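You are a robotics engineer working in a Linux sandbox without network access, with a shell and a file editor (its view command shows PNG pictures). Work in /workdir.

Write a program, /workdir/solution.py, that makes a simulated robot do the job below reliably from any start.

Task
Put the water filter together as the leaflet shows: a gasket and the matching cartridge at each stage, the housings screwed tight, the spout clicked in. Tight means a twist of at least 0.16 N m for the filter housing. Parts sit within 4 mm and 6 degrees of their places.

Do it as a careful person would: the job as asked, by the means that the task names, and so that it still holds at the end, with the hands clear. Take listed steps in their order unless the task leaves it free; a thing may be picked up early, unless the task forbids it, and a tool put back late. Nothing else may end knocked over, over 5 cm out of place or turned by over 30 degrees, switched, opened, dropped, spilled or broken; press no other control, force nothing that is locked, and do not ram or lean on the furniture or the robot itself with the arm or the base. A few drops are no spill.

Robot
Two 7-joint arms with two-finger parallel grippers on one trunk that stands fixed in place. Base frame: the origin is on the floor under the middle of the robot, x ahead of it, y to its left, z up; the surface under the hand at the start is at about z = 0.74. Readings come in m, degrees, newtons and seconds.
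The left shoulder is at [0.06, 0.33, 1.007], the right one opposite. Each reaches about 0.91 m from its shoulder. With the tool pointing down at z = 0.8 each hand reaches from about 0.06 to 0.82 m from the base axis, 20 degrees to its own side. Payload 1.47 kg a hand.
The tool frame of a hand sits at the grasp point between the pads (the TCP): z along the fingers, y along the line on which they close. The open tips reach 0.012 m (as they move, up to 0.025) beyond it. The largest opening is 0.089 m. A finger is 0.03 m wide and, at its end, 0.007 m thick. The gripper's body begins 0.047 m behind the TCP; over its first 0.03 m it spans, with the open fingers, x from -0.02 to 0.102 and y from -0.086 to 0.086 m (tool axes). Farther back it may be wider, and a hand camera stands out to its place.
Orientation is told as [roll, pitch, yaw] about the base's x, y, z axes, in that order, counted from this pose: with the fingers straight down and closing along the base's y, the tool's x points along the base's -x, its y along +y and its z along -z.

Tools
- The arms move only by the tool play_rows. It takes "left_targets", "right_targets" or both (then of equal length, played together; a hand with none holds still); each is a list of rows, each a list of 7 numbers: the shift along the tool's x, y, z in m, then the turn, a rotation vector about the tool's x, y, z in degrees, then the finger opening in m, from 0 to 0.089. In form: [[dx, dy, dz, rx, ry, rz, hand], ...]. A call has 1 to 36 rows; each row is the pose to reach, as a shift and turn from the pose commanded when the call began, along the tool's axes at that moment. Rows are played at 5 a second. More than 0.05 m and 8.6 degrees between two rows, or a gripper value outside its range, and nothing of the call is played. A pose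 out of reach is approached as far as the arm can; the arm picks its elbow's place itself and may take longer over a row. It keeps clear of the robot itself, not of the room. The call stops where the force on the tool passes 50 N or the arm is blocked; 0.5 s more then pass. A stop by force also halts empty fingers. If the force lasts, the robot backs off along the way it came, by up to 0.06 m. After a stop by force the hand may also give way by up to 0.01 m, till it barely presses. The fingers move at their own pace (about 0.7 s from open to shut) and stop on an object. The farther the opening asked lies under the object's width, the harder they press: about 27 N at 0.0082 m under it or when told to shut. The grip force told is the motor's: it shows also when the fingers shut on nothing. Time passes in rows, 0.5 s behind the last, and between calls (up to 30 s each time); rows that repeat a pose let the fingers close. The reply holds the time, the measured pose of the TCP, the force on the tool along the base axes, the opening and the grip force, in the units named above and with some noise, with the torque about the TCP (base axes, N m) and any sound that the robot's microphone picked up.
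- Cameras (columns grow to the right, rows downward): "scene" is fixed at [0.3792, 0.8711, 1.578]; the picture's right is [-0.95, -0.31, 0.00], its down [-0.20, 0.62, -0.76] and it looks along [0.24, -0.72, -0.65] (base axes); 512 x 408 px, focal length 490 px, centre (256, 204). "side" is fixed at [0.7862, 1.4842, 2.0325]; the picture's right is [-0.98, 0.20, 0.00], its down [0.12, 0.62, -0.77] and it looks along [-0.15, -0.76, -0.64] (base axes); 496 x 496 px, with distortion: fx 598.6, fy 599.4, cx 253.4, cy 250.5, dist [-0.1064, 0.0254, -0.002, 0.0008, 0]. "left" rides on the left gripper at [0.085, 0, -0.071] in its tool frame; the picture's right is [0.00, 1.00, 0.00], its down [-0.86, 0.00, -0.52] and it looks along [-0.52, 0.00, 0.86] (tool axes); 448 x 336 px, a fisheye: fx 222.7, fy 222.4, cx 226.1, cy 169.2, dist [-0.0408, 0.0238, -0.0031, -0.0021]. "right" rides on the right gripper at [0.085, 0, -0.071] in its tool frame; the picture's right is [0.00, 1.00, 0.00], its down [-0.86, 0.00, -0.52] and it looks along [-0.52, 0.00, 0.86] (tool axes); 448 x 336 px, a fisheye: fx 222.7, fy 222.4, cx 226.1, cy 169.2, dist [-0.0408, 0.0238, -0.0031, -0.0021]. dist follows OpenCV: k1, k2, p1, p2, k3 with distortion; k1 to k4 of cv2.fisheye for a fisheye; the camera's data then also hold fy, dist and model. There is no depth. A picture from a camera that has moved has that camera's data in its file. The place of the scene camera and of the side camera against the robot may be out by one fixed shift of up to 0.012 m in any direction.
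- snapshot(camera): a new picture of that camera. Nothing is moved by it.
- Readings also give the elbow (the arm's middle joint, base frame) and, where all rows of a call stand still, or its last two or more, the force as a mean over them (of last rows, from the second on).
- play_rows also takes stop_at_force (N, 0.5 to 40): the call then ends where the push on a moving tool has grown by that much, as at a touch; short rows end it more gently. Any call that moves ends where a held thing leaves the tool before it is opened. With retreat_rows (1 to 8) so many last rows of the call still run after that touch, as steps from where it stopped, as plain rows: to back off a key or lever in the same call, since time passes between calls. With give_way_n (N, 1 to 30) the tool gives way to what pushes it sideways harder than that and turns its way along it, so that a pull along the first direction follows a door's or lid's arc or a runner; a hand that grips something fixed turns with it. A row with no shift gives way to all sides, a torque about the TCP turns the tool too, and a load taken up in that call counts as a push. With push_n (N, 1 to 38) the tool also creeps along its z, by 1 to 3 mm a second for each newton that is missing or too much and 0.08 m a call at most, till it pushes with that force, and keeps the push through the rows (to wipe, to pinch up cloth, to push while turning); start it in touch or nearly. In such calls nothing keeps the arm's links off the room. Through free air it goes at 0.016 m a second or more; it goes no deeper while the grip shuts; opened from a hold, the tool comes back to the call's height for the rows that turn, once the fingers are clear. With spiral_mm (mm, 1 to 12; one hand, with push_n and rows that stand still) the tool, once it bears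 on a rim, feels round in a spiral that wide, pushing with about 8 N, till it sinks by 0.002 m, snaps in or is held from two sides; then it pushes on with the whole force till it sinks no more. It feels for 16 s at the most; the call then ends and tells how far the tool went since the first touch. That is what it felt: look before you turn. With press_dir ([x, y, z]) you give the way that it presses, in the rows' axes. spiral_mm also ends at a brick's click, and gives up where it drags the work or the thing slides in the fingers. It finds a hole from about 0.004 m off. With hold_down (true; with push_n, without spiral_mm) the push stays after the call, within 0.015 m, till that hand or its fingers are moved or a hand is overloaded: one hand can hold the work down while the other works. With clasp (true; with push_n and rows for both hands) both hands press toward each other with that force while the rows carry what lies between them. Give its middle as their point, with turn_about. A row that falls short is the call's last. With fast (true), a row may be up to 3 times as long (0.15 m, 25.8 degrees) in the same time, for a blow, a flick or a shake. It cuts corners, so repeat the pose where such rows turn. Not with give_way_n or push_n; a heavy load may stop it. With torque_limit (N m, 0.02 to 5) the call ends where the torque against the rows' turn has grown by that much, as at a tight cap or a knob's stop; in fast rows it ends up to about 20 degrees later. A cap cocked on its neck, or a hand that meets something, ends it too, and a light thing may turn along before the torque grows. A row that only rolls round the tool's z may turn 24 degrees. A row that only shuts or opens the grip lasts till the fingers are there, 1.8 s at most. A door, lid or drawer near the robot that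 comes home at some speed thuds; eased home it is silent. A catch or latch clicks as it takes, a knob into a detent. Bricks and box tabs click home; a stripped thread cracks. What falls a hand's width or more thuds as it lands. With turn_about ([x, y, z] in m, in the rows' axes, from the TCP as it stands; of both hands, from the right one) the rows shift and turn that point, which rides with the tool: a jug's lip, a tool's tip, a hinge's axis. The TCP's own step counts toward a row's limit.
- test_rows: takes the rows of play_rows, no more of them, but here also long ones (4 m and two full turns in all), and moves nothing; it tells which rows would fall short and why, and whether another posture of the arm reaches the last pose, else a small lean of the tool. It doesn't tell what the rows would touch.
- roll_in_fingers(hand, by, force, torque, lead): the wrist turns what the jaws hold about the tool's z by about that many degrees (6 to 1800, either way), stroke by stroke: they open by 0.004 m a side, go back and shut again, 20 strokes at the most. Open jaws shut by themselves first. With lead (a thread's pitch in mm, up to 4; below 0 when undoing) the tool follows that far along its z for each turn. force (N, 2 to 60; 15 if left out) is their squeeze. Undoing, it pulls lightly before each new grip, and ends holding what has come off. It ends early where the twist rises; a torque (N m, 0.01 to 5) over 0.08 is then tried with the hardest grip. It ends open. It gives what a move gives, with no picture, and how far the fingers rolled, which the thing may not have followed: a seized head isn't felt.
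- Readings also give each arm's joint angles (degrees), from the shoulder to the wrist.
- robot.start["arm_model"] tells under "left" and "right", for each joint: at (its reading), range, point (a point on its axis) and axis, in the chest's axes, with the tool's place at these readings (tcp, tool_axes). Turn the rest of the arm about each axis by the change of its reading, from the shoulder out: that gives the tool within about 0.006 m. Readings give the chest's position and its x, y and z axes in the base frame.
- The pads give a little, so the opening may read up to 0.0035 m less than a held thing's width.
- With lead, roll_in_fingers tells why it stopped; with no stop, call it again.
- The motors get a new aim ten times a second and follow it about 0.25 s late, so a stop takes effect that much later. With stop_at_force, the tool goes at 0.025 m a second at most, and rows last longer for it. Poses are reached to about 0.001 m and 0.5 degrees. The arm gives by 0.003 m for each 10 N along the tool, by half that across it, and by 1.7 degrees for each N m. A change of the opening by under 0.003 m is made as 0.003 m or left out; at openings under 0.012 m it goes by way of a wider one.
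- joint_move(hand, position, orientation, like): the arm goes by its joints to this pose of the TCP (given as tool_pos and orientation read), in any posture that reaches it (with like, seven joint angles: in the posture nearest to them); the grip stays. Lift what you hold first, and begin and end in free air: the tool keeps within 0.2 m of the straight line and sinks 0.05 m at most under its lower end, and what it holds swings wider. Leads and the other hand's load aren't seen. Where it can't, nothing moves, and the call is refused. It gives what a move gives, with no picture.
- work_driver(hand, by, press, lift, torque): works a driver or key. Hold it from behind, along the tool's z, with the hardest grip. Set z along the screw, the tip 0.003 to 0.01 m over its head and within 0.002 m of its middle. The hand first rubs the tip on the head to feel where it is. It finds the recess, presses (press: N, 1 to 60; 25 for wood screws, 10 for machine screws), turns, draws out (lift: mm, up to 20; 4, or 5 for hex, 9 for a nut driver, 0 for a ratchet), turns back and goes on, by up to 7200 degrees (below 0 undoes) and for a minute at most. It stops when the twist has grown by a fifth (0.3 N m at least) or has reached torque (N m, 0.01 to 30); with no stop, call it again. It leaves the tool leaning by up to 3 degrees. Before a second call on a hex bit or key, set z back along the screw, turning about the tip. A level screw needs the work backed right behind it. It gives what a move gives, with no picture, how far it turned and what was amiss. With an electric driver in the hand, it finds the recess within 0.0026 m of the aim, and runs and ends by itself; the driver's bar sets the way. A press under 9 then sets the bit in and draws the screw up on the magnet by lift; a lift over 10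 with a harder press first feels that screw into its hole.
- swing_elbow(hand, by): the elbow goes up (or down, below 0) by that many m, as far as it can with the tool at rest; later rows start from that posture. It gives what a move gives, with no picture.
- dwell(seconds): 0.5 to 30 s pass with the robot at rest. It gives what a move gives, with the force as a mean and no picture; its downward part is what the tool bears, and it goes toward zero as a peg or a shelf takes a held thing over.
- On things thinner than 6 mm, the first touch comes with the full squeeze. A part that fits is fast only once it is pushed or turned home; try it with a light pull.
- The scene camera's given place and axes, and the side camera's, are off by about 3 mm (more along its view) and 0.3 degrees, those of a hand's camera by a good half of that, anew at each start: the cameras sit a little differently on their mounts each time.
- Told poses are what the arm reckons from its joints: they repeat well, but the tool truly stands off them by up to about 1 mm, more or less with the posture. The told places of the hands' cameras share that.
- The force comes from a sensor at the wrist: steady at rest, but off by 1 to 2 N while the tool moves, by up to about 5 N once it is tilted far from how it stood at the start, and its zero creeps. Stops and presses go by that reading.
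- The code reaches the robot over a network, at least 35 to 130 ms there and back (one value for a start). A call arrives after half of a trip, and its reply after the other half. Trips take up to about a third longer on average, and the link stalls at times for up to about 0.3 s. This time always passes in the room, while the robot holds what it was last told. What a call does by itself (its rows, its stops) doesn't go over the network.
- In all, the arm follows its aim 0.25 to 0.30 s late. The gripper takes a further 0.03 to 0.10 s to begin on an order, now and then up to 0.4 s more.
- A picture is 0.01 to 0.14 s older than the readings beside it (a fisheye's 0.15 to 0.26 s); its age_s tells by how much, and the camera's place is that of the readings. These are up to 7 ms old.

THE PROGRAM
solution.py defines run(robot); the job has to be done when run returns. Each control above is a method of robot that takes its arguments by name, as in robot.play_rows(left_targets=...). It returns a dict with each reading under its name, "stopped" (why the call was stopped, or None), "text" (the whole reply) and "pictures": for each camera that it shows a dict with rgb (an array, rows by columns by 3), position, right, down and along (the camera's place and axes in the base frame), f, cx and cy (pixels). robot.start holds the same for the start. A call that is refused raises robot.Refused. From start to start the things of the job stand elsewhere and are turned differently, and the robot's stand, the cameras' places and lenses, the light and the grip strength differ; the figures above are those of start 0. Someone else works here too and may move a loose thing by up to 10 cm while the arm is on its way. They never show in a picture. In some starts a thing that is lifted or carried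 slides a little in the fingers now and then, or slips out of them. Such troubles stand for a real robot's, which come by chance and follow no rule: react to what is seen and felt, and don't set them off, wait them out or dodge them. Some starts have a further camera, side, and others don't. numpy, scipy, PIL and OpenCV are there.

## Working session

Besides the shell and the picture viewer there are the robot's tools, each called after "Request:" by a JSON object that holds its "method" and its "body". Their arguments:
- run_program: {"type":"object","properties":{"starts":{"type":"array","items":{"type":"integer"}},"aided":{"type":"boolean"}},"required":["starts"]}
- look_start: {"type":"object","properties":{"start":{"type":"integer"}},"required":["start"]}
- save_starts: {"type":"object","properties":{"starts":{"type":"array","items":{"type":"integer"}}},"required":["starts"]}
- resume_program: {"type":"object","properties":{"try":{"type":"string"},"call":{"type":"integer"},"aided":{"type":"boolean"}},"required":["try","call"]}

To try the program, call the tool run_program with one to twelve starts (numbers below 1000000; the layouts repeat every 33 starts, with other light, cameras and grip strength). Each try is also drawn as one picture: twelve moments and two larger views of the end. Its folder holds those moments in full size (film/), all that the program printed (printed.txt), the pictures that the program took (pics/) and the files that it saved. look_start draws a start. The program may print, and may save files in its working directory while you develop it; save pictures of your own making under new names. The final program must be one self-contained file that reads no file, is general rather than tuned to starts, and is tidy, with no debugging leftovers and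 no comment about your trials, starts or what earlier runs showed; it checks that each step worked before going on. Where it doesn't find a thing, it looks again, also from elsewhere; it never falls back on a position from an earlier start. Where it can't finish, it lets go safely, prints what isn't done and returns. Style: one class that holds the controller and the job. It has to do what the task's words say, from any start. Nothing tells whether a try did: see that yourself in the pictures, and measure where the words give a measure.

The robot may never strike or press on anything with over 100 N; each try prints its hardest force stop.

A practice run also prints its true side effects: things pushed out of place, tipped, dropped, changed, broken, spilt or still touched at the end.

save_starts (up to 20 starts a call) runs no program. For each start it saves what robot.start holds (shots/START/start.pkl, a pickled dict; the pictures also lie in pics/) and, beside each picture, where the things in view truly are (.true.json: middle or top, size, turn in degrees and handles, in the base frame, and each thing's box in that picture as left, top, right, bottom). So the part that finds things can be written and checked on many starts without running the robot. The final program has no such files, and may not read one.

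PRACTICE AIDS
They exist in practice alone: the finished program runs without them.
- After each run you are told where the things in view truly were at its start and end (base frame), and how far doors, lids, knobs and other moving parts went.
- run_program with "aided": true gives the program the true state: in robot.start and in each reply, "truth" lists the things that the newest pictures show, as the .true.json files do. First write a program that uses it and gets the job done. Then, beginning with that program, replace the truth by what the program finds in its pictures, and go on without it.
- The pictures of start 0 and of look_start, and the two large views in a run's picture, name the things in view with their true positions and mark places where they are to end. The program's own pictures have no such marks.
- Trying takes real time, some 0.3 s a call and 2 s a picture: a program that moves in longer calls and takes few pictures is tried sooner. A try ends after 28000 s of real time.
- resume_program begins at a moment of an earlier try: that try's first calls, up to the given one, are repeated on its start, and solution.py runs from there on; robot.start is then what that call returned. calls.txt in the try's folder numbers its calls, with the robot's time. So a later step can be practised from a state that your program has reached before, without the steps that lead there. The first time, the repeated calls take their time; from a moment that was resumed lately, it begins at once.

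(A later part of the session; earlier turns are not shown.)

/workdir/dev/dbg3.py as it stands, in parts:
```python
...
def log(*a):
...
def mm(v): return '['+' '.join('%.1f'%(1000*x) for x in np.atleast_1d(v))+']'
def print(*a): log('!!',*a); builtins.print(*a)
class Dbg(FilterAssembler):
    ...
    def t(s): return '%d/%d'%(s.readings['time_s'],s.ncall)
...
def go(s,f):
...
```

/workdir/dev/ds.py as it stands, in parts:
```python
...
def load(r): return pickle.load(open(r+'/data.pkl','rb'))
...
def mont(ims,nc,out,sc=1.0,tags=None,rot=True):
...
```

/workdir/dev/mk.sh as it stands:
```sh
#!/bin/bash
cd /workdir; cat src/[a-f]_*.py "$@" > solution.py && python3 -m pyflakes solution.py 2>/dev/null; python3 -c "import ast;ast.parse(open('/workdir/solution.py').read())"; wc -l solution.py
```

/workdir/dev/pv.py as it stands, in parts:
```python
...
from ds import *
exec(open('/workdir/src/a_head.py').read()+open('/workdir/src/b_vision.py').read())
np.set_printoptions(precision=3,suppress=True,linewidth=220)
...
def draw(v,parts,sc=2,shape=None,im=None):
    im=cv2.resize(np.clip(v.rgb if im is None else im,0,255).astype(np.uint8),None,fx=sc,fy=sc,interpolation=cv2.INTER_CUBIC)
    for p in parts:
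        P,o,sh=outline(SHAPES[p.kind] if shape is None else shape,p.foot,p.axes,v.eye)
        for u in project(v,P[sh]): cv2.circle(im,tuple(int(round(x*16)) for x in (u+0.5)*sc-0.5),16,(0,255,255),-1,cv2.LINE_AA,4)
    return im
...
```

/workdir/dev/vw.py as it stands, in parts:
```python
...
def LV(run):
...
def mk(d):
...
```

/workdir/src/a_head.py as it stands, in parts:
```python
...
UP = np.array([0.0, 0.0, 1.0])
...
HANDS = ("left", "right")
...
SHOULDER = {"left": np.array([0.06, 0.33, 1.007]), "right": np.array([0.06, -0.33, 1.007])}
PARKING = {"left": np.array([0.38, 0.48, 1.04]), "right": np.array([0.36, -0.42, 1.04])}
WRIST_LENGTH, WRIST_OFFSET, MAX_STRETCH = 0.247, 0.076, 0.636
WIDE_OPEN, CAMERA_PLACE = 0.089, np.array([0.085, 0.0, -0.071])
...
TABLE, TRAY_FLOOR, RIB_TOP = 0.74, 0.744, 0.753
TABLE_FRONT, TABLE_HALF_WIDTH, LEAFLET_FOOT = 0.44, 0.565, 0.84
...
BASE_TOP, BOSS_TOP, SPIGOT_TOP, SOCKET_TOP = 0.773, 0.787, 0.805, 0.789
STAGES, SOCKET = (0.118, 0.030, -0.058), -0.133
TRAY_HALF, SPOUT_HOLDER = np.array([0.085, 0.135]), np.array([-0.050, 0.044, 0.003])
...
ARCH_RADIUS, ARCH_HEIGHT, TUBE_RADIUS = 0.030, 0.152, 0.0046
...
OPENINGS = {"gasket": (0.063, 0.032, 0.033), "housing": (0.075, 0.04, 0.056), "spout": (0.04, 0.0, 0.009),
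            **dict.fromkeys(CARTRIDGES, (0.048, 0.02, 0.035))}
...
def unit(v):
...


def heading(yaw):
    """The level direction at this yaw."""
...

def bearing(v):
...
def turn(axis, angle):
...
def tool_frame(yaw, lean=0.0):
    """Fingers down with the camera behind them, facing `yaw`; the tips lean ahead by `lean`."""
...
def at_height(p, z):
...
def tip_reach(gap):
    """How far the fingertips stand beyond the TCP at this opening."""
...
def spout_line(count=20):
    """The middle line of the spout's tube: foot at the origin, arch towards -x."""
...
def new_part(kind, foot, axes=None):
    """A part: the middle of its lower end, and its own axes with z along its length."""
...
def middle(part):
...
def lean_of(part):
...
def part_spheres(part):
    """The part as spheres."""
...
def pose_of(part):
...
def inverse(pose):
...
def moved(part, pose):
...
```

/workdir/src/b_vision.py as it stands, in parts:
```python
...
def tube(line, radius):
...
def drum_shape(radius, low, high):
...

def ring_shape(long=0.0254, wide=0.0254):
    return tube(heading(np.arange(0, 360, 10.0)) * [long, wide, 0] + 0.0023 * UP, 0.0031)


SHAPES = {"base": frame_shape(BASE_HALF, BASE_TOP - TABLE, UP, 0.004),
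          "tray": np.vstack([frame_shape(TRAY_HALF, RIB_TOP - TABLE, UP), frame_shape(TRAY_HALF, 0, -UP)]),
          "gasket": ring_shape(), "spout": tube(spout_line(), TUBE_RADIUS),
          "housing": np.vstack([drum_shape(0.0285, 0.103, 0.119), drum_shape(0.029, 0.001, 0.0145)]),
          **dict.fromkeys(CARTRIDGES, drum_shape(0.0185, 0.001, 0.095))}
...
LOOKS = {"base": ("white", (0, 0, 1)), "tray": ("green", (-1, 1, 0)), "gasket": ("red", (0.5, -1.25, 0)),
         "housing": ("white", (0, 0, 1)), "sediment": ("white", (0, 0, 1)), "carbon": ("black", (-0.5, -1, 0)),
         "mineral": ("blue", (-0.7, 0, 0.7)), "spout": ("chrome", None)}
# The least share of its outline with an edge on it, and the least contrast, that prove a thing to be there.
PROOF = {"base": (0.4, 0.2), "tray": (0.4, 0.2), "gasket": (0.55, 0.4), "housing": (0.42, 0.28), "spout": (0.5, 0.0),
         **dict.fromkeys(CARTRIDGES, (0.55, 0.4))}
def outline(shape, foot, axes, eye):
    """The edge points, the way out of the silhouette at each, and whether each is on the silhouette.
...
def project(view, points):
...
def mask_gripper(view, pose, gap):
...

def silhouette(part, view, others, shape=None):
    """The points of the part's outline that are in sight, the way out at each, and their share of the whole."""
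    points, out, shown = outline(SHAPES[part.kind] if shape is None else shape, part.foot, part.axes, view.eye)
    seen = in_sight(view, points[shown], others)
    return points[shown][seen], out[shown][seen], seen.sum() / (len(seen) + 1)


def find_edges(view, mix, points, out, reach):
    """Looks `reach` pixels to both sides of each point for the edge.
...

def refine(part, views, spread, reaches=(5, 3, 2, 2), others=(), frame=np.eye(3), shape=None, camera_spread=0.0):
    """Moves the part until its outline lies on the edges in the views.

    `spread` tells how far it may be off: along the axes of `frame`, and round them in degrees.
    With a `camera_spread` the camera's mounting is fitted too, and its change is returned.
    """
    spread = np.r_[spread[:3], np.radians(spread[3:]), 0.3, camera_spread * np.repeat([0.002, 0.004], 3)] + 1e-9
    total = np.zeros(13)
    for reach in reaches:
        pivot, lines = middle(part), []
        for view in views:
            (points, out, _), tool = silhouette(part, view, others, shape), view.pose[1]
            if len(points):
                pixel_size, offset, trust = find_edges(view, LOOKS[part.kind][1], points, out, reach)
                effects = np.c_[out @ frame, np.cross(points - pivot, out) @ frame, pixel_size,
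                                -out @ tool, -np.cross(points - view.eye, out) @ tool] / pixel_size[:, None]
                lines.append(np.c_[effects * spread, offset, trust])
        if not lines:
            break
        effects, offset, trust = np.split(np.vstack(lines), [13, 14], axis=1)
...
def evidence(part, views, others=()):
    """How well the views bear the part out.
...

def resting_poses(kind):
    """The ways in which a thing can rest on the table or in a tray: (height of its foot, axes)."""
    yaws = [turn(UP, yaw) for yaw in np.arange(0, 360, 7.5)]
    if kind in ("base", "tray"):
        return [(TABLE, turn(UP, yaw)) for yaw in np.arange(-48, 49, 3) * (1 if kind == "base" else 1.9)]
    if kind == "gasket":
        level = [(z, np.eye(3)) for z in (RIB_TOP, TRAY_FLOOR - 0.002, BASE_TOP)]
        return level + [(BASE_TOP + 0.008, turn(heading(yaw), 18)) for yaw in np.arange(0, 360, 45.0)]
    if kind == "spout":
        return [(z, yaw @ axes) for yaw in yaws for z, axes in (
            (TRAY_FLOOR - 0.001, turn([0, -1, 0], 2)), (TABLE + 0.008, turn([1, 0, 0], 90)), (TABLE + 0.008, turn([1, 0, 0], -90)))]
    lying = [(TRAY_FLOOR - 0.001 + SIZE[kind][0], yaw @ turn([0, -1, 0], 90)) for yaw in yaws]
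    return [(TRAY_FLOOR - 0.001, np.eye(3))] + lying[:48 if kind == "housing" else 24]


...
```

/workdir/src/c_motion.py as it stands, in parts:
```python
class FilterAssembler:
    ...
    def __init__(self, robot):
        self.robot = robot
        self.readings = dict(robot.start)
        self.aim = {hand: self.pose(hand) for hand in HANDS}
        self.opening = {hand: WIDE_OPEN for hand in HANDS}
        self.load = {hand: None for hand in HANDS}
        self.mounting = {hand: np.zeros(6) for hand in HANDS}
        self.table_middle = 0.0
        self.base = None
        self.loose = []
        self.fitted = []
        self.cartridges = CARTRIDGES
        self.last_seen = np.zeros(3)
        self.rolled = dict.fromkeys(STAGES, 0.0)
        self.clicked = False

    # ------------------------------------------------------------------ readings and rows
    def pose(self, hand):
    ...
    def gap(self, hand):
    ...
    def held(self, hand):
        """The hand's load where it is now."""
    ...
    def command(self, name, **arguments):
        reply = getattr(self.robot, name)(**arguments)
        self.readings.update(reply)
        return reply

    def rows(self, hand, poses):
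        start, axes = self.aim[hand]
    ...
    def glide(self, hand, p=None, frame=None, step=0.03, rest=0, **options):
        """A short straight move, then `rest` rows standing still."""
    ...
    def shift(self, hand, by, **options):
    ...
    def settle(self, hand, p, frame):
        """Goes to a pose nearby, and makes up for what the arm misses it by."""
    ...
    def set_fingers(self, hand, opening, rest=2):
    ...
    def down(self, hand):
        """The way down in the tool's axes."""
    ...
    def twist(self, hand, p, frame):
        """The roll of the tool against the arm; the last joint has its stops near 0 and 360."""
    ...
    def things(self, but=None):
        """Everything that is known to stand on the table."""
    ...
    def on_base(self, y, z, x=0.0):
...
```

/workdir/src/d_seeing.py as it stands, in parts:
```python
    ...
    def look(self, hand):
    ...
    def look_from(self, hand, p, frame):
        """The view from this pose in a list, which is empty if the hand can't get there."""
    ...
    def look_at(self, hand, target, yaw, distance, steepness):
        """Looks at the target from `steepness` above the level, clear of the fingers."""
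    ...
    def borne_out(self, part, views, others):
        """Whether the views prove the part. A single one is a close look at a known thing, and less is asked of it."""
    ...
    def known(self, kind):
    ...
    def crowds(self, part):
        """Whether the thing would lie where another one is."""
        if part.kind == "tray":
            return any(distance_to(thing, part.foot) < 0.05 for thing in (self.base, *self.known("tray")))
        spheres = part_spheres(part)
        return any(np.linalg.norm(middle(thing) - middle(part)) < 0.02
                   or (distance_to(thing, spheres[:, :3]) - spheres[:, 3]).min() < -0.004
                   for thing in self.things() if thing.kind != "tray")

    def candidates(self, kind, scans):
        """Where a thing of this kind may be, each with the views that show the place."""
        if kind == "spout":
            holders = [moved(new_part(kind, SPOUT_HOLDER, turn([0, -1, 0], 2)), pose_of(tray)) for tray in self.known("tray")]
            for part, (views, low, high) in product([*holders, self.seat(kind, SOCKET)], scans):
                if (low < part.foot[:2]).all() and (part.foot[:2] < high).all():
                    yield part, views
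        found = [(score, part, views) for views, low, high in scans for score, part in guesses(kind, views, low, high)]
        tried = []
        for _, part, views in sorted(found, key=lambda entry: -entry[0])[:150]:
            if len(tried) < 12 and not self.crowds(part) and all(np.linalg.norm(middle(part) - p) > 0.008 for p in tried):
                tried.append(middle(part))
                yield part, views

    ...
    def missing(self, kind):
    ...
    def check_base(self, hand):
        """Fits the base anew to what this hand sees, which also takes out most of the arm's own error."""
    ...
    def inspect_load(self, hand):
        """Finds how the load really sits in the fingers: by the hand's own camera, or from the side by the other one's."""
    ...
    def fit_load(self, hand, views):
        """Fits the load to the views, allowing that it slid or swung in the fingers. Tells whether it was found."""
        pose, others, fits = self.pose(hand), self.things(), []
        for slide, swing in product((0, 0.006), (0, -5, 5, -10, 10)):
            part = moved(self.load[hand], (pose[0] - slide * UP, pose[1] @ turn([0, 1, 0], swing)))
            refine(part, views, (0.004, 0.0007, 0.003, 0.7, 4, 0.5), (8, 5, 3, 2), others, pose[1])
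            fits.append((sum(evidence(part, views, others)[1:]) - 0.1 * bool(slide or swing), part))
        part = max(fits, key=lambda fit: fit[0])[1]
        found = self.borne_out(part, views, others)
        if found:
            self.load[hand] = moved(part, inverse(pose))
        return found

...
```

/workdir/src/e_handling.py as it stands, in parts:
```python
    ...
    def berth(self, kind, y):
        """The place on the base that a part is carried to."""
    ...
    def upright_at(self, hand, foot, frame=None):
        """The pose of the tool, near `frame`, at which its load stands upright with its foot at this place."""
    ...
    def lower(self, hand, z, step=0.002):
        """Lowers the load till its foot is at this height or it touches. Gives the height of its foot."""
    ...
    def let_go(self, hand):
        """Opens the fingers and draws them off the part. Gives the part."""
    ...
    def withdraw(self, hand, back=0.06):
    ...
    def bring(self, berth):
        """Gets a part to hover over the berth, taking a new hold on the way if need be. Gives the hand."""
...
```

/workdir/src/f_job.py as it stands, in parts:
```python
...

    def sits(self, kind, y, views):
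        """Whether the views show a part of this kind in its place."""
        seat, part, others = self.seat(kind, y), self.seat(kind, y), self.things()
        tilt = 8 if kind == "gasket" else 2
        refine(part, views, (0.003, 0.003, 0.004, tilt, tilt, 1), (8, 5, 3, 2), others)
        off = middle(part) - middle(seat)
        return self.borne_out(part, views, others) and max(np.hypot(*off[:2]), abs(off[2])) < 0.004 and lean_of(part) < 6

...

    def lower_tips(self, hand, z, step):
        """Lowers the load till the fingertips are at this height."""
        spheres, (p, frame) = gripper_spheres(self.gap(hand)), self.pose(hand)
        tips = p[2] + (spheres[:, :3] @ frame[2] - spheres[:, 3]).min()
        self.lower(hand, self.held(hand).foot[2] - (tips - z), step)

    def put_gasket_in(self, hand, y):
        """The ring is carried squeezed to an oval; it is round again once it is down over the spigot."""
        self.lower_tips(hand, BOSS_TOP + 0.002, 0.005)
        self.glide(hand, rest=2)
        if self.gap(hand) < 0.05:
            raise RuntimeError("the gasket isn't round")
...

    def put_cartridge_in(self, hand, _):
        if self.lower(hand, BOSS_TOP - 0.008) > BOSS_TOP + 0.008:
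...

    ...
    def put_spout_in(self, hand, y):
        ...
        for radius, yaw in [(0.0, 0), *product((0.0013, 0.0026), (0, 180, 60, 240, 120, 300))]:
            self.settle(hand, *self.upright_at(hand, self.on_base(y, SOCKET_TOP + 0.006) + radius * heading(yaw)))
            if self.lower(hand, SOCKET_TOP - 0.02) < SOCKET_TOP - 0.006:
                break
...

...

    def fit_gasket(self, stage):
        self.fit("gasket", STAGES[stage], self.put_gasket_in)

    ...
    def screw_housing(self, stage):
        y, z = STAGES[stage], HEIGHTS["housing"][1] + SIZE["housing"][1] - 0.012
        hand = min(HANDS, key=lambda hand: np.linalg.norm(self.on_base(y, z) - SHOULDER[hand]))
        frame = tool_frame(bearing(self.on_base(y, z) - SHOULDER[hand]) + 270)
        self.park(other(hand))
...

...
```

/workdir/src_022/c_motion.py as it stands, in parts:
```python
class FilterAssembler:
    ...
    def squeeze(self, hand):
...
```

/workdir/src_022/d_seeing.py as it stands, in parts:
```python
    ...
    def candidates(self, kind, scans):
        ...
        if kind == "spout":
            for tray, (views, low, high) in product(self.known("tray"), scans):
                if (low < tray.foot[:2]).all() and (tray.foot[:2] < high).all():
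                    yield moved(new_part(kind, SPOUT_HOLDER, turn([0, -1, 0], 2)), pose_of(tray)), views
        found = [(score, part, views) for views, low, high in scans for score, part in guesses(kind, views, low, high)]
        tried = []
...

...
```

View /workdir/view/v1.png

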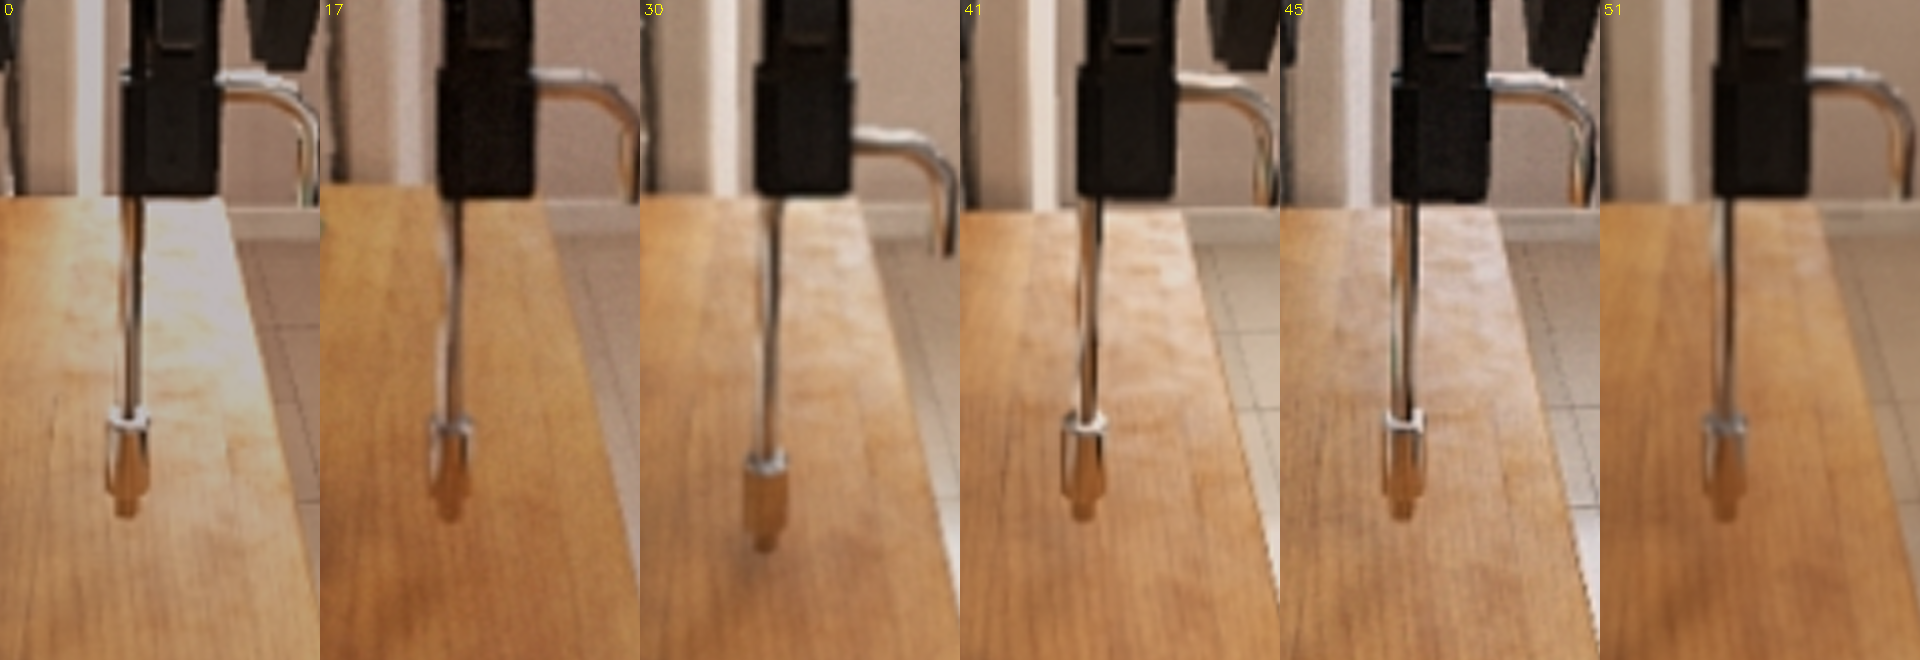

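```bash
cd /workdir && cat > dev/s2.py <<'EOF'
from vw import *
import vw,pv
G=find_edges.__globals__
CASES=(('0',57),('17',65),('30',43),('41',50),('41',53),('41',56),('45',44),('51',36),('51',39),('51',42))
VS=[]
for run,i in CASES:
    d=LV('023_start'+run)[i]; v=mk(d); mask_gripper(v,d['opose'],d['ogap']); v.p=SimpleNamespace(**d['oload']); v.op=d['opose']; VS.append(v)
col=np.vstack([drum_shape(0.009,0.015,0.052)[::1],tube(np.outer(np.linspace(0.002,0.011,4),UP),0.0048)])
SH={'tube':SHAPES['spout'],'col':np.vstack([SHAPES['spout'],col]),'colonly':np.vstack([tube(spout_line()[20:],TUBE_RADIUS),col])}
def fit(v):
    fits=[]; pose=v.op; load=moved(v.p,inverse(pose))
    for slide,swing in product(np.arange(-0.012,0.025,0.006),(0,-4,4,-8,8)):
        part=moved(load,(pose[0]-slide*UP,pose[1]@turn([0,1,0],swing)))
        refine(part,[v],(0.003,0.0007,0.003,0.7,3,0.5),(4,3,2,2),v.things,pose[1])
        fits.append((sum(evidence(part,[v],v.things)[1:]),part))
    return max(fits,key=lambda f:f[0])
ims=[]
for name,mix in eval(sys.argv[1]):
    SHAPES['spout']=SH[name]; LOOKS['spout']=('chrome',mix); out=[];row=[]
    for v in VS:
        sc,p=fit(v); t=[t for t in v.truth if 'spout' in t['name']][0]; e=(middle(p)-0.028*p.axes[:,0]-t['centre'])*1000
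        out.append('%.2f x%+.1f z%+.1f f%+.1f t%.1f/%d'%(sc,e[0],e[2],(p.foot-v.p.foot)[0]*1000,lean_of(p),t['tilt']))
        u=(project(v,v.p.foot)*5).astype(int); row.append(draw(v,[p],5)[u[1]-200:u[1]+70,u[0]-95:u[0]+95])
    print(name,mix); print(' | '.join(out)); ims+=row
mont(ims,10,'/workdir/view/v1.png',1)
EOF
cd dev && time python3 s2.py "[('tube',None),('col',None),('col',(-1,-.5,0)),('colonly',(-1,-.5,0))]"
```

```text
tube None
1.35 x-1.1 z+10.2 f-2.7 t0.8/1 | 1.45 x-0.1 z+4.1 f+0.8 t0.7/1 | 1.27 x+1.1 z+5.1 f+3.4 t1.3/1 | 1.27 x+0.2 z+4.6 f+1.6 t1.3/1 | 1.41 x+0.8 z-1.2 f-2.2 t0.2/1 | 0.96 x+0.8 z-9.6 f-6.7 t2.9/4 | 1.39 x+2.6 z+10.5 f+2.9 t1.0/0 | 1.45 x+2.3 z+3.6 f+2.5 t0.1/1 | 1.48 x+3.7 z+2.7 f-3.4 t2.9/4 | 1.46 x+2.1 z+3.5 f-3.3 t0.4/1
col None
0.99 x-0.8 z+0.4 f-0.4 t0.6/1 | 1.20 x-0.5 z-0.7 f-0.1 t0.4/1 | 1.04 x+0.5 z+2.6 f+1.7 t0.5/1 | 1.09 x+0.3 z+0.1 f+1.6 t1.1/1 | 1.12 x+1.0 z-1.6 f-2.4 t0.3/1 | 0.95 x+0.7 z-10.3 f-7.6 t3.4/4 | 0.98 x+2.2 z-0.2 f+1.6 t0.4/0 | 1.11 x+1.4 z-1.1 f+2.3 t0.4/1 | 1.23 x+3.1 z+1.9 f-5.4 t3.8/4 | 1.18 x+2.2 z+1.5 f-2.7 t0.3/1
col (-1, -0.5, 0)
0.91 x-0.9 z+2.1 f-0.2 t0.7/1 | 1.15 x-0.5 z-0.6 f+0.1 t0.5/1 | 1.01 x+0.2 z+0.3 f+1.0 t0.3/1 | 0.98 x+0.3 z+0.1 f+1.5 t1.1/1 | 1.04 x+0.8 z-1.3 f-2.4 t0.3/1 | 0.88 x+0.6 z-10.3 f-7.9 t3.5/4 | 0.97 x+2.1 z+2.0 f+1.3 t0.3/0 | 1.11 x+2.3 z+2.3 f+2.4 t0.2/1 | 1.16 x+3.2 z+3.7 f-5.2 t3.8/4 | 1.16 x+2.3 z+0.9 f-2.4 t0.3/1
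colonly (-1, -0.5, 0)
0.76 x+3.1 z+9.7 f+10.2 t4.7/1 | 1.00 x-0.3 z-0.7 f+0.4 t0.6/1 | 0.91 x+0.4 z+0.5 f+1.2 t0.3/1 | 0.94 x+0.4 z+0.0 f+1.3 t1.0/1 | 0.99 x+0.5 z-1.0 f-3.0 t0.4/1 | 0.78 x+0.7 z-10.3 f-7.8 t3.5/4 | 0.85 x+2.1 z+2.0 f+1.1 t0.3/0 | 1.01 x-0.8 z-2.7 f+2.8 t2.1/1 | 0.96 x+2.7 z-0.5 f-5.0 t3.3/4 | 1.04 x+2.3 z+0.9 f-2.5 t0.4/1
real	0m23.220s
user	0m23.100s
sys	0m0.632s
```

View /workdir/view/v1.png

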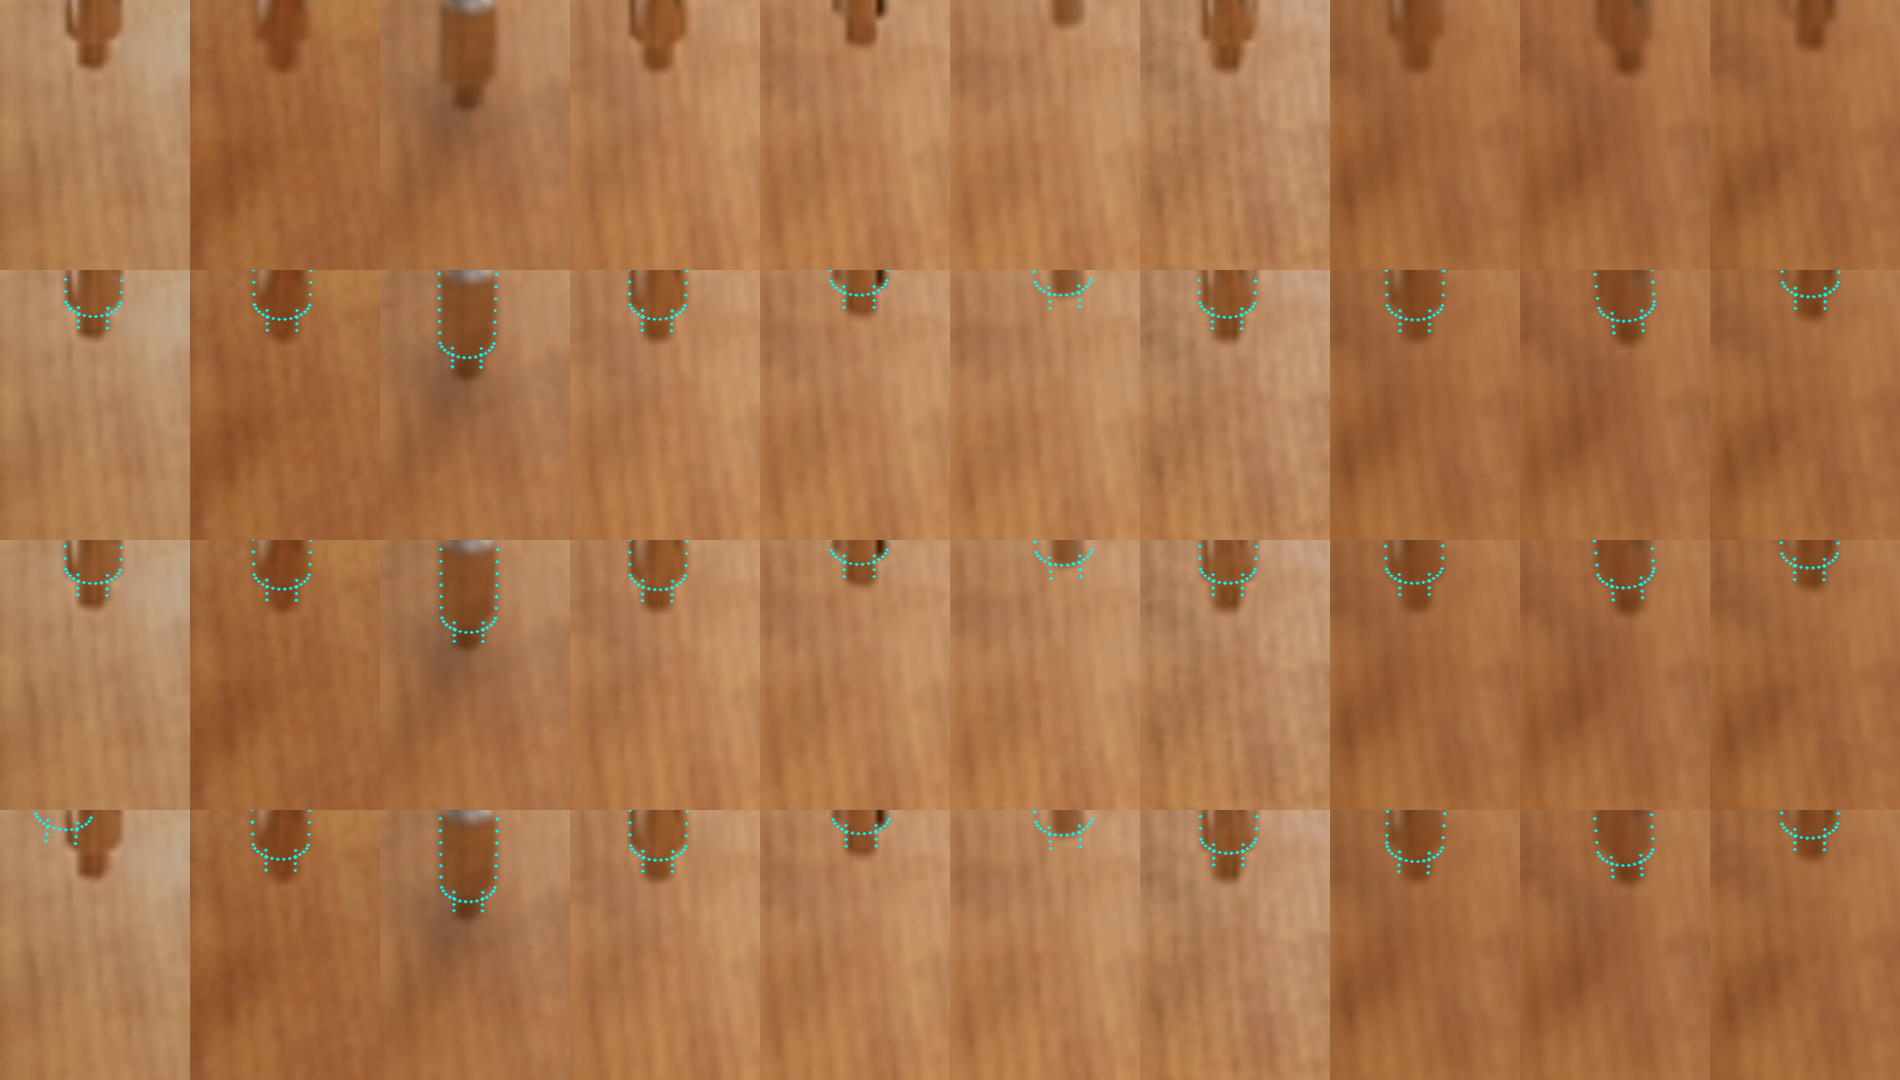

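```bash
cd /workdir/dev && cat > s3.py <<'EOF'
exec(open('s2.py').read().split('ims=[]')[0])
SHAPES['spout']=SH['col']
for v in VS[:3]:
    sc,p=fit(v); print(v.p.foot,p.foot,project(v,v.p.foot),project(v,p.foot))
EOF
python3 s3.py; grep -n "u\[1\]" s2.py; cat mont.py | head -20; grep -n "def mont" -A12 ds.py
```

```text
[ 0.525 -0.15   0.765] [ 0.525 -0.15   0.767] [226.586  79.067] [226.35   80.063]
[ 0.524 -0.22   0.765] [ 0.524 -0.221  0.766] [225.945  76.899] [225.905  77.362]
[ 0.525 -0.15   0.765] [ 0.526 -0.15   0.749] [225.358  77.811] [226.366  71.058]
23:        u=(project(v,v.p.foot)*5).astype(int); row.append(draw(v,[p],5)[u[1]-200:u[1]+70,u[0]-95:u[0]+95])
import pickle, numpy as np, cv2, sys
def load(i): return pickle.load(open(f'/workdir/shots/{i}/start.pkl','rb'))
for name,ids in (('a',range(0,12)),('b',range(12,24)),('c',range(24,33))):
    ims=[]
    for i in ids:
        s=load(i); im=s['pictures']['scene']['rgb'][:,:,::-1].copy()
        im=cv2.resize(im,(512,408))
        cv2.putText(im,str(i),(5,25),0,0.8,(0,255,255),2); ims.append(im)
    while len(ims)%4: ims.append(np.zeros_like(ims[0]))
    cv2.imwrite(f'/workdir/view/scene_{name}.png',np.vstack([np.hstack(ims[k:k+4]) for k in range(0,len(ims),4)]))
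9:def mont(ims,nc,out,sc=1.0,tags=None,rot=True):
10-    L=[]
11-    for k,im in enumerate(ims):
12-        if im.ndim==2: im=np.dstack([im]*3)
13-        im=np.clip(im,0,255).astype(np.uint8)[:,:,::-1]
14-        if rot: im=im[::-1,::-1]
15-        im=cv2.resize(im.copy(),None,fx=sc,fy=sc,interpolation=cv2.INTER_AREA if sc<1 else cv2.INTER_CUBIC)
16-        if tags: cv2.putText(im,str(tags[k]),(3,14),0,0.5,(0,255,255),1)
17-        L.append(im)
18-    H=max(i.shape[0] for i in L); W=max(i.shape[1] for i in L)
19-    L=[cv2.copyMakeBorder(i,0,H-i.shape[0],0,W-i.shape[1],0) for i in L]
20-    while len(L)%nc: L.append(L[0]*0)
21-    cv2.imwrite(out,np.vstack([np.hstack(L[k:k+nc]) for k in range(0,len(L),nc)]))
```

```bash
cd /workdir && cat > dev/ed.py <<'EOF'
def sub(path, old, new, count=1):
    s=open(path).read()
    assert old in s, (path, old[:70])
    open(path,'w').write(s.replace(old,new,count))
def between(path, a, b, new):
    s=open(path).read(); i=s.index(a); j=s.index(b,i) if b else len(s)
    open(path,'w').write(s[:i]+new+s[j:])
A,B,C,D,E,F=['/workdir/src/'+n for n in('a_head.py','b_vision.py','c_motion.py','d_seeing.py','e_handling.py','f_job.py')]
EOF
python3 - <<'EOF'
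import sys; sys.path.insert(0,'/workdir/dev')
from ed import *
sub(B,'''def ring_shape(long=0.0254, wide=0.0254):
    return tube(heading(np.arange(0, 360, 10.0)) * [long, wide, 0] + 0.0023 * UP, 0.0031)


''','')
sub(B,'''          "gasket": ring_shape(), "spout": tube(spout_line(), TUBE_RADIUS),
''','''          "gasket": tube(0.0254 * heading(np.arange(0, 360, 10.0)) + 0.0023 * UP, 0.0031),
          "spout": np.vstack([tube(spout_line(), TUBE_RADIUS), drum_shape(0.009, 0.015, 0.052),
                              tube(np.linspace(0.002 * UP, 0.011 * UP, 4), TUBE_RADIUS)]),
''')
sub(B,'def silhouette(part, view, others, shape=None):','def silhouette(part, view, others):')
sub(B,'outline(SHAPES[part.kind] if shape is None else shape, part.foot','outline(SHAPES[part.kind], part.foot')
sub(B,'frame=np.eye(3), shape=None, camera_spread','frame=np.eye(3), camera_spread')
sub(B,'silhouette(part, view, others, shape), view','silhouette(part, view, others), view')
sub(B,'''        level = [(z, np.eye(3)) for z in (RIB_TOP, TRAY_FLOOR - 0.002, BASE_TOP)]
        return level + [(BASE_TOP + 0.008, turn(heading(yaw), 18)) for yaw in np.arange(0, 360, 45.0)]''','''        return [(z, np.eye(3)) for z in (RIB_TOP, TRAY_FLOOR - 0.002, BASE_TOP)]''')
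sub(B,'''def resting_poses(kind):''','''def best_fit(parts, views, spread, others, frame=np.eye(3)):
    """Fits each guess to the views and gives the best; the first one is the likeliest beforehand."""
    for part in parts:
        refine(part, views, spread, (5, 3, 2, 2), others, frame)
    return max(parts, key=lambda part: sum(evidence(part, views, others)[1:]) + 0.05 * (part is parts[0]))


def resting_poses(kind):''')
between(D,'        pose, others, fits = self.pose(hand)','        found = self.borne_out(part, views, others)','''        (p, frame), others = self.pose(hand), self.things()
        parts = [moved(self.load[hand], (p - slide * UP, frame @ turn([0, 1, 0], swing)))
                 for slide, swing in product((0, 0.006, 0.012, 0.018, -0.006, -0.012), (0, -4, 4, -9, 9))]
        part = best_fit(parts, views, (0.003, 0.0007, 0.003, 0.7, 3, 0.5), others, frame)
''')
sub(D,'''        if found:
            self.load[hand] = moved(part, inverse(pose))''','''        if found:
            self.load[hand] = moved(part, inverse((p, frame)))''')
between(D,'''            holders = [moved(''','        found = [(score, part, views)','''            for tray, (views, low, high) in product(self.known("tray"), scans):
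                if (low < tray.foot[:2]).all() and (tray.foot[:2] < high).all():
                    yield moved(new_part(kind, SPOUT_HOLDER, turn([0, -1, 0], 2)), pose_of(tray)), views
''')
sub(D,'''        """Whether the thing would lie where another one is."""''','''        """Whether the thing would lie where another one is, or in the leaflet."""''')
sub(D,'''        spheres = part_spheres(part)
        return any(''','''        spheres = part_spheres(part)
        return (spheres[:, 0] + spheres[:, 3]).max() > LEAFLET_FOOT + 0.01 or any(''')
sub(C,'''        self.readings.update(reply)
        return reply
''','''        self.readings.update(reply)
        self.heard += str(reply.get("heard", ""))
        return reply
''')
sub(C,'''        self.clicked = False
''','''        self.heard = ""
''')
between(F,'    def sits(self','    def lower_tips','''    def seen_at(self, kind, y, views):
        """The part that the views show in or on this place of the base; None if they show none."""
        seat, others = self.seat(kind, y), self.things()
        parts = [new_part(kind, seat.foot + rise * UP, seat.axes) for rise in (0, 0.006)]
        if kind == "gasket":
            parts += [new_part(kind, seat.foot + 0.008 * UP + off * heading(yaw), turn(heading(yaw + 90), 18))
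                      for off, yaw in product((0.002, 0.007, 0.012), np.arange(0, 360, 45.0))]
        tilt = 5 if kind == "gasket" else 2
        part = best_fit(parts, views, (0.003, 0.003, 0.004, tilt, tilt, 1), others)
        return part if self.borne_out(part, views, others) else None

    def sits(self, part, y):
        off = middle(part) - middle(self.seat(part.kind, y))
        return max(np.hypot(*off[:2]), abs(off[2])) < 0.004 and lean_of(part) < 6 and (part.kind != "spout" or "snap" in self.heard)

    def nearer_hand(self, y):
        return "left" if self.on_base(y, TABLE)[1] > 0 else "right"

    def fit(self, kind, y, put_in):
        """Brings a part to its place and puts it in, unless one that was lost from sight is there already."""
        part = None
        if self.missing(kind):
            target = middle(self.seat(kind, y))
            part = self.seen_at(kind, y, [view for yaw in (-30, 30) for view in self.look_at(self.nearer_hand(y), target, yaw, 0.25, 55)])
        if not part:
            hand = self.bring(self.berth(kind, y))
            put_in(hand, y)
            self.let_go(hand)
            part = self.seen_at(kind, y, [self.look(hand)])
        if part and kind == "gasket" and not self.sits(part, y):
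            part = self.ease_down(part, y)
        if not part or not self.sits(part, y):
            self.loose += [part] if part and kind != "gasket" else []
            raise RuntimeError(f"the {kind} is not seen to sit in its place")
        self.fitted.append(moved(self.seat(kind, y), inverse(pose_of(self.base))))

''')
between(F,'    def put_cartridge_in','    def put_cartridge_in','''    def ease_down(self, ring, y):
        """Nudges the low side of a ring that hangs on its boss inwards, and presses it down. Gives the ring as it is then."""
        hand, low = self.nearer_hand(y), unit(at_height(ring.axes[:, 2], 0))
        over = lambda p, tips, gap: at_height(p, tips + tip_reach(gap))
        frame = min((tool_frame(bearing(low) + spin) for spin in (90, -90)),
                    key=lambda frame: abs(self.twist(hand, ring.foot, frame) - 180))
        self.opening[hand] = 0.066
        if not self.look_from(hand, over(ring.foot, 0.83, 0.066), frame):
            raise RuntimeError("the gasket is out of reach")
        self.check_base(hand)
        self.glide(hand, over(ring.foot, BASE_TOP + 0.002, 0.0575), step=0.005, stop_at_force=4)
        self.opening[hand] = 0.0575
        self.glide(hand, over(self.on_base(y, TABLE) - 0.0025 * low, BASE_TOP + 0.002, 0.0575), step=0.002, rest=2)
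        self.opening[hand] = 0.064
        self.glide(hand, over(self.on_base(y, TABLE), BASE_TOP + 0.002, 0.0575), rest=1)
        self.shift(hand, 0.025 * UP, step=0.01)
        self.set_fingers(hand, 0.047)
        self.glide(hand, over(self.on_base(y, TABLE), BASE_TOP + 0.004, 0.047), step=0.003, stop_at_force=4)
        self.withdraw(hand, 0.03)
        self.opening[hand] = OPENINGS["gasket"][0]
        self.withdraw(hand, 0.03)
        return self.seen_at("gasket", y, [self.look(hand)])

''')
between(F,'''            self.settle(hand, *self.upright_at(hand, self.on_base(y, SOCKET_TOP''','    def fit_gasket','''            self.settle(hand, *self.upright_at(hand, self.on_base(y, SOCKET_TOP + 0.01) + radius * heading(yaw)))
            if self.lower(hand, SOCKET_TOP - 0.02) < SOCKET_TOP - 0.006:
                break
            self.shift(hand, 0.006 * UP)
        else:
            raise RuntimeError("the spout doesn't go into its socket")
        self.heard = ""
        for _ in range(3):
            if "snap" not in self.heard:
                self.glide(hand, rest=5, push_n=19, press_dir=self.down(hand))
        self.shift(hand, ARM_GIVE * self.readings[hand + "_wrist_force"][2] * UP, step=0.004)
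        if "snap" not in self.heard:
            raise RuntimeError("the spout doesn't click in")

''')
sub(F,'''        hand = min(HANDS, key=lambda hand: np.linalg.norm(self.on_base(y, z) - SHOULDER[hand]))
''','''        hand = self.nearer_hand(y)
''')
sub(A,'WRIST_LENGTH, WRIST_OFFSET, MAX_STRETCH = 0.247, 0.076, 0.636','WRIST_LENGTH, WRIST_OFFSET, MAX_STRETCH, ARM_GIVE = 0.247, 0.076, 0.636, 0.0006')
sub(F,'''        self.lower_tips(hand, BOSS_TOP + 0.002, 0.005)
        self.glide(hand, rest=2)
''','''        self.lower_tips(hand, BOSS_TOP + 0.003, 0.005)
        self.glide(hand, rest=2)
''')
EOF
cat > dev/x1.py <<'EOF'

class X(Dbg):
    def put_gasket_in(s,hand,y):
        s.lower_tips(hand,BOSS_TOP+0.003,0.005); s.glide(hand,rest=2); s.inspect_load(hand)
        a=(s.readings['time_s']*977.3)%360; r=0.002+0.009*((s.readings['time_s']*131.37)%1)
        s.settle(hand,*s.upright_at(hand,s.on_base(y,s.held(hand).foot[2])+r*heading(a))); log('   HANG',a,r,s.gap(hand))
    def ease_down(s,ring,y):
        o=s.glide
        def g(h,*a,**k):
            r=o(h,*a,**k); log('     ease',mm(s.pose(h)[0]),s.gap(h),s.squeeze(h),s.readings[h+'_wrist_force'],bool(r['stopped'])); return r
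        s.glide=g
        try: return super().ease_down(ring,y)
        finally: del s.glide
    def steps(s):
        S=super().steps(); return S[:4]+[S[-1]]
def run(robot):
    s=X(robot); go(s,s.assemble)
EOF
dev/mk.sh dev/dbg3.py dev/x1.py; sed -i 's/outline(SHAPES\[p.kind\] if shape is None else shape/outline(SHAPES[p.kind]/' dev/pv.py
cd dev; cat > s4.py <<'EOF'
from vw import *
for run in sorted(glob.glob('/workdir/runs/023*')):
    D=LV(run.split('/')[-1]); out=[]
    for i,d in enumerate(D):
        if d['tag'].startswith('fit_spout') and d['hand']=='right' and not d['load']:
            v=mk(d); sp=[t for t in v.things if t.kind=='spout']
            p=sp[0] if sp else new_part('spout',v.things[0].foot+v.things[0].axes@[0,SOCKET,0.0335],v.things[0].axes); oth=[t for t in v.things if t is not p]
            refine(p,[v],(0.002,0.002,0.0005,1,1,3),(3,2,2),oth); out.append('%d: %.2f %.2f %.2f'%(i,*evidence(p,[v],oth)))
    vs=[mk(d) for d in D if d['tag'].startswith('survey') and d['hand']=='right'][6:9]
    p=[t for t in mk([d for d in D if d['tag'].startswith('fit_g')][0]).things if t.kind=='spout'][0]
    refine(p,vs,(0.002,0.002,0.0005,1,1,3),(3,2,2),[v.things[0]]); print(run[-8:],'scan %.2f %.2f %.2f'%evidence(p,vs,[v.things[0]]),out[:3])
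EOF
python3 s4.py
```

```text
1449 solution.py
3_start0 scan 0.99 0.56 0.30 ['54: 0.99 0.68 0.58', '55: 0.99 0.60 0.54', '59: 0.94 0.72 0.45']
_start17 scan 0.99 0.57 0.35 ['62: 0.99 0.61 0.60', '63: 0.99 0.51 0.49', '67: 0.94 0.77 0.68']
_start30 scan 0.99 0.57 0.35 ['40: 0.99 0.50 0.60', '41: 0.99 0.64 0.59', '45: 0.94 0.25 0.05']
_start41 scan 0.99 0.54 0.32 ['47: 0.99 0.65 0.53', '48: 0.99 0.50 0.56', '58: 0.94 0.62 0.51']
_start45 scan 0.99 0.59 0.34 ['41: 0.99 0.61 0.44', '42: 0.99 0.63 0.49', '46: 0.94 0.72 0.57']
_start51 scan 0.99 0.60 0.37 ['33: 0.99 0.64 0.58', '34: 0.99 0.67 0.48', '44: 0.94 0.69 0.62']
```

```bash
cd /workdir && sed -i 's/"spout": (0.5, 0.0)/"spout": (0.43, 0.17)/' src/b_vision.py && dev/mk.sh dev/dbg3.py dev/x1.py
```

```text
1449 solution.py
```

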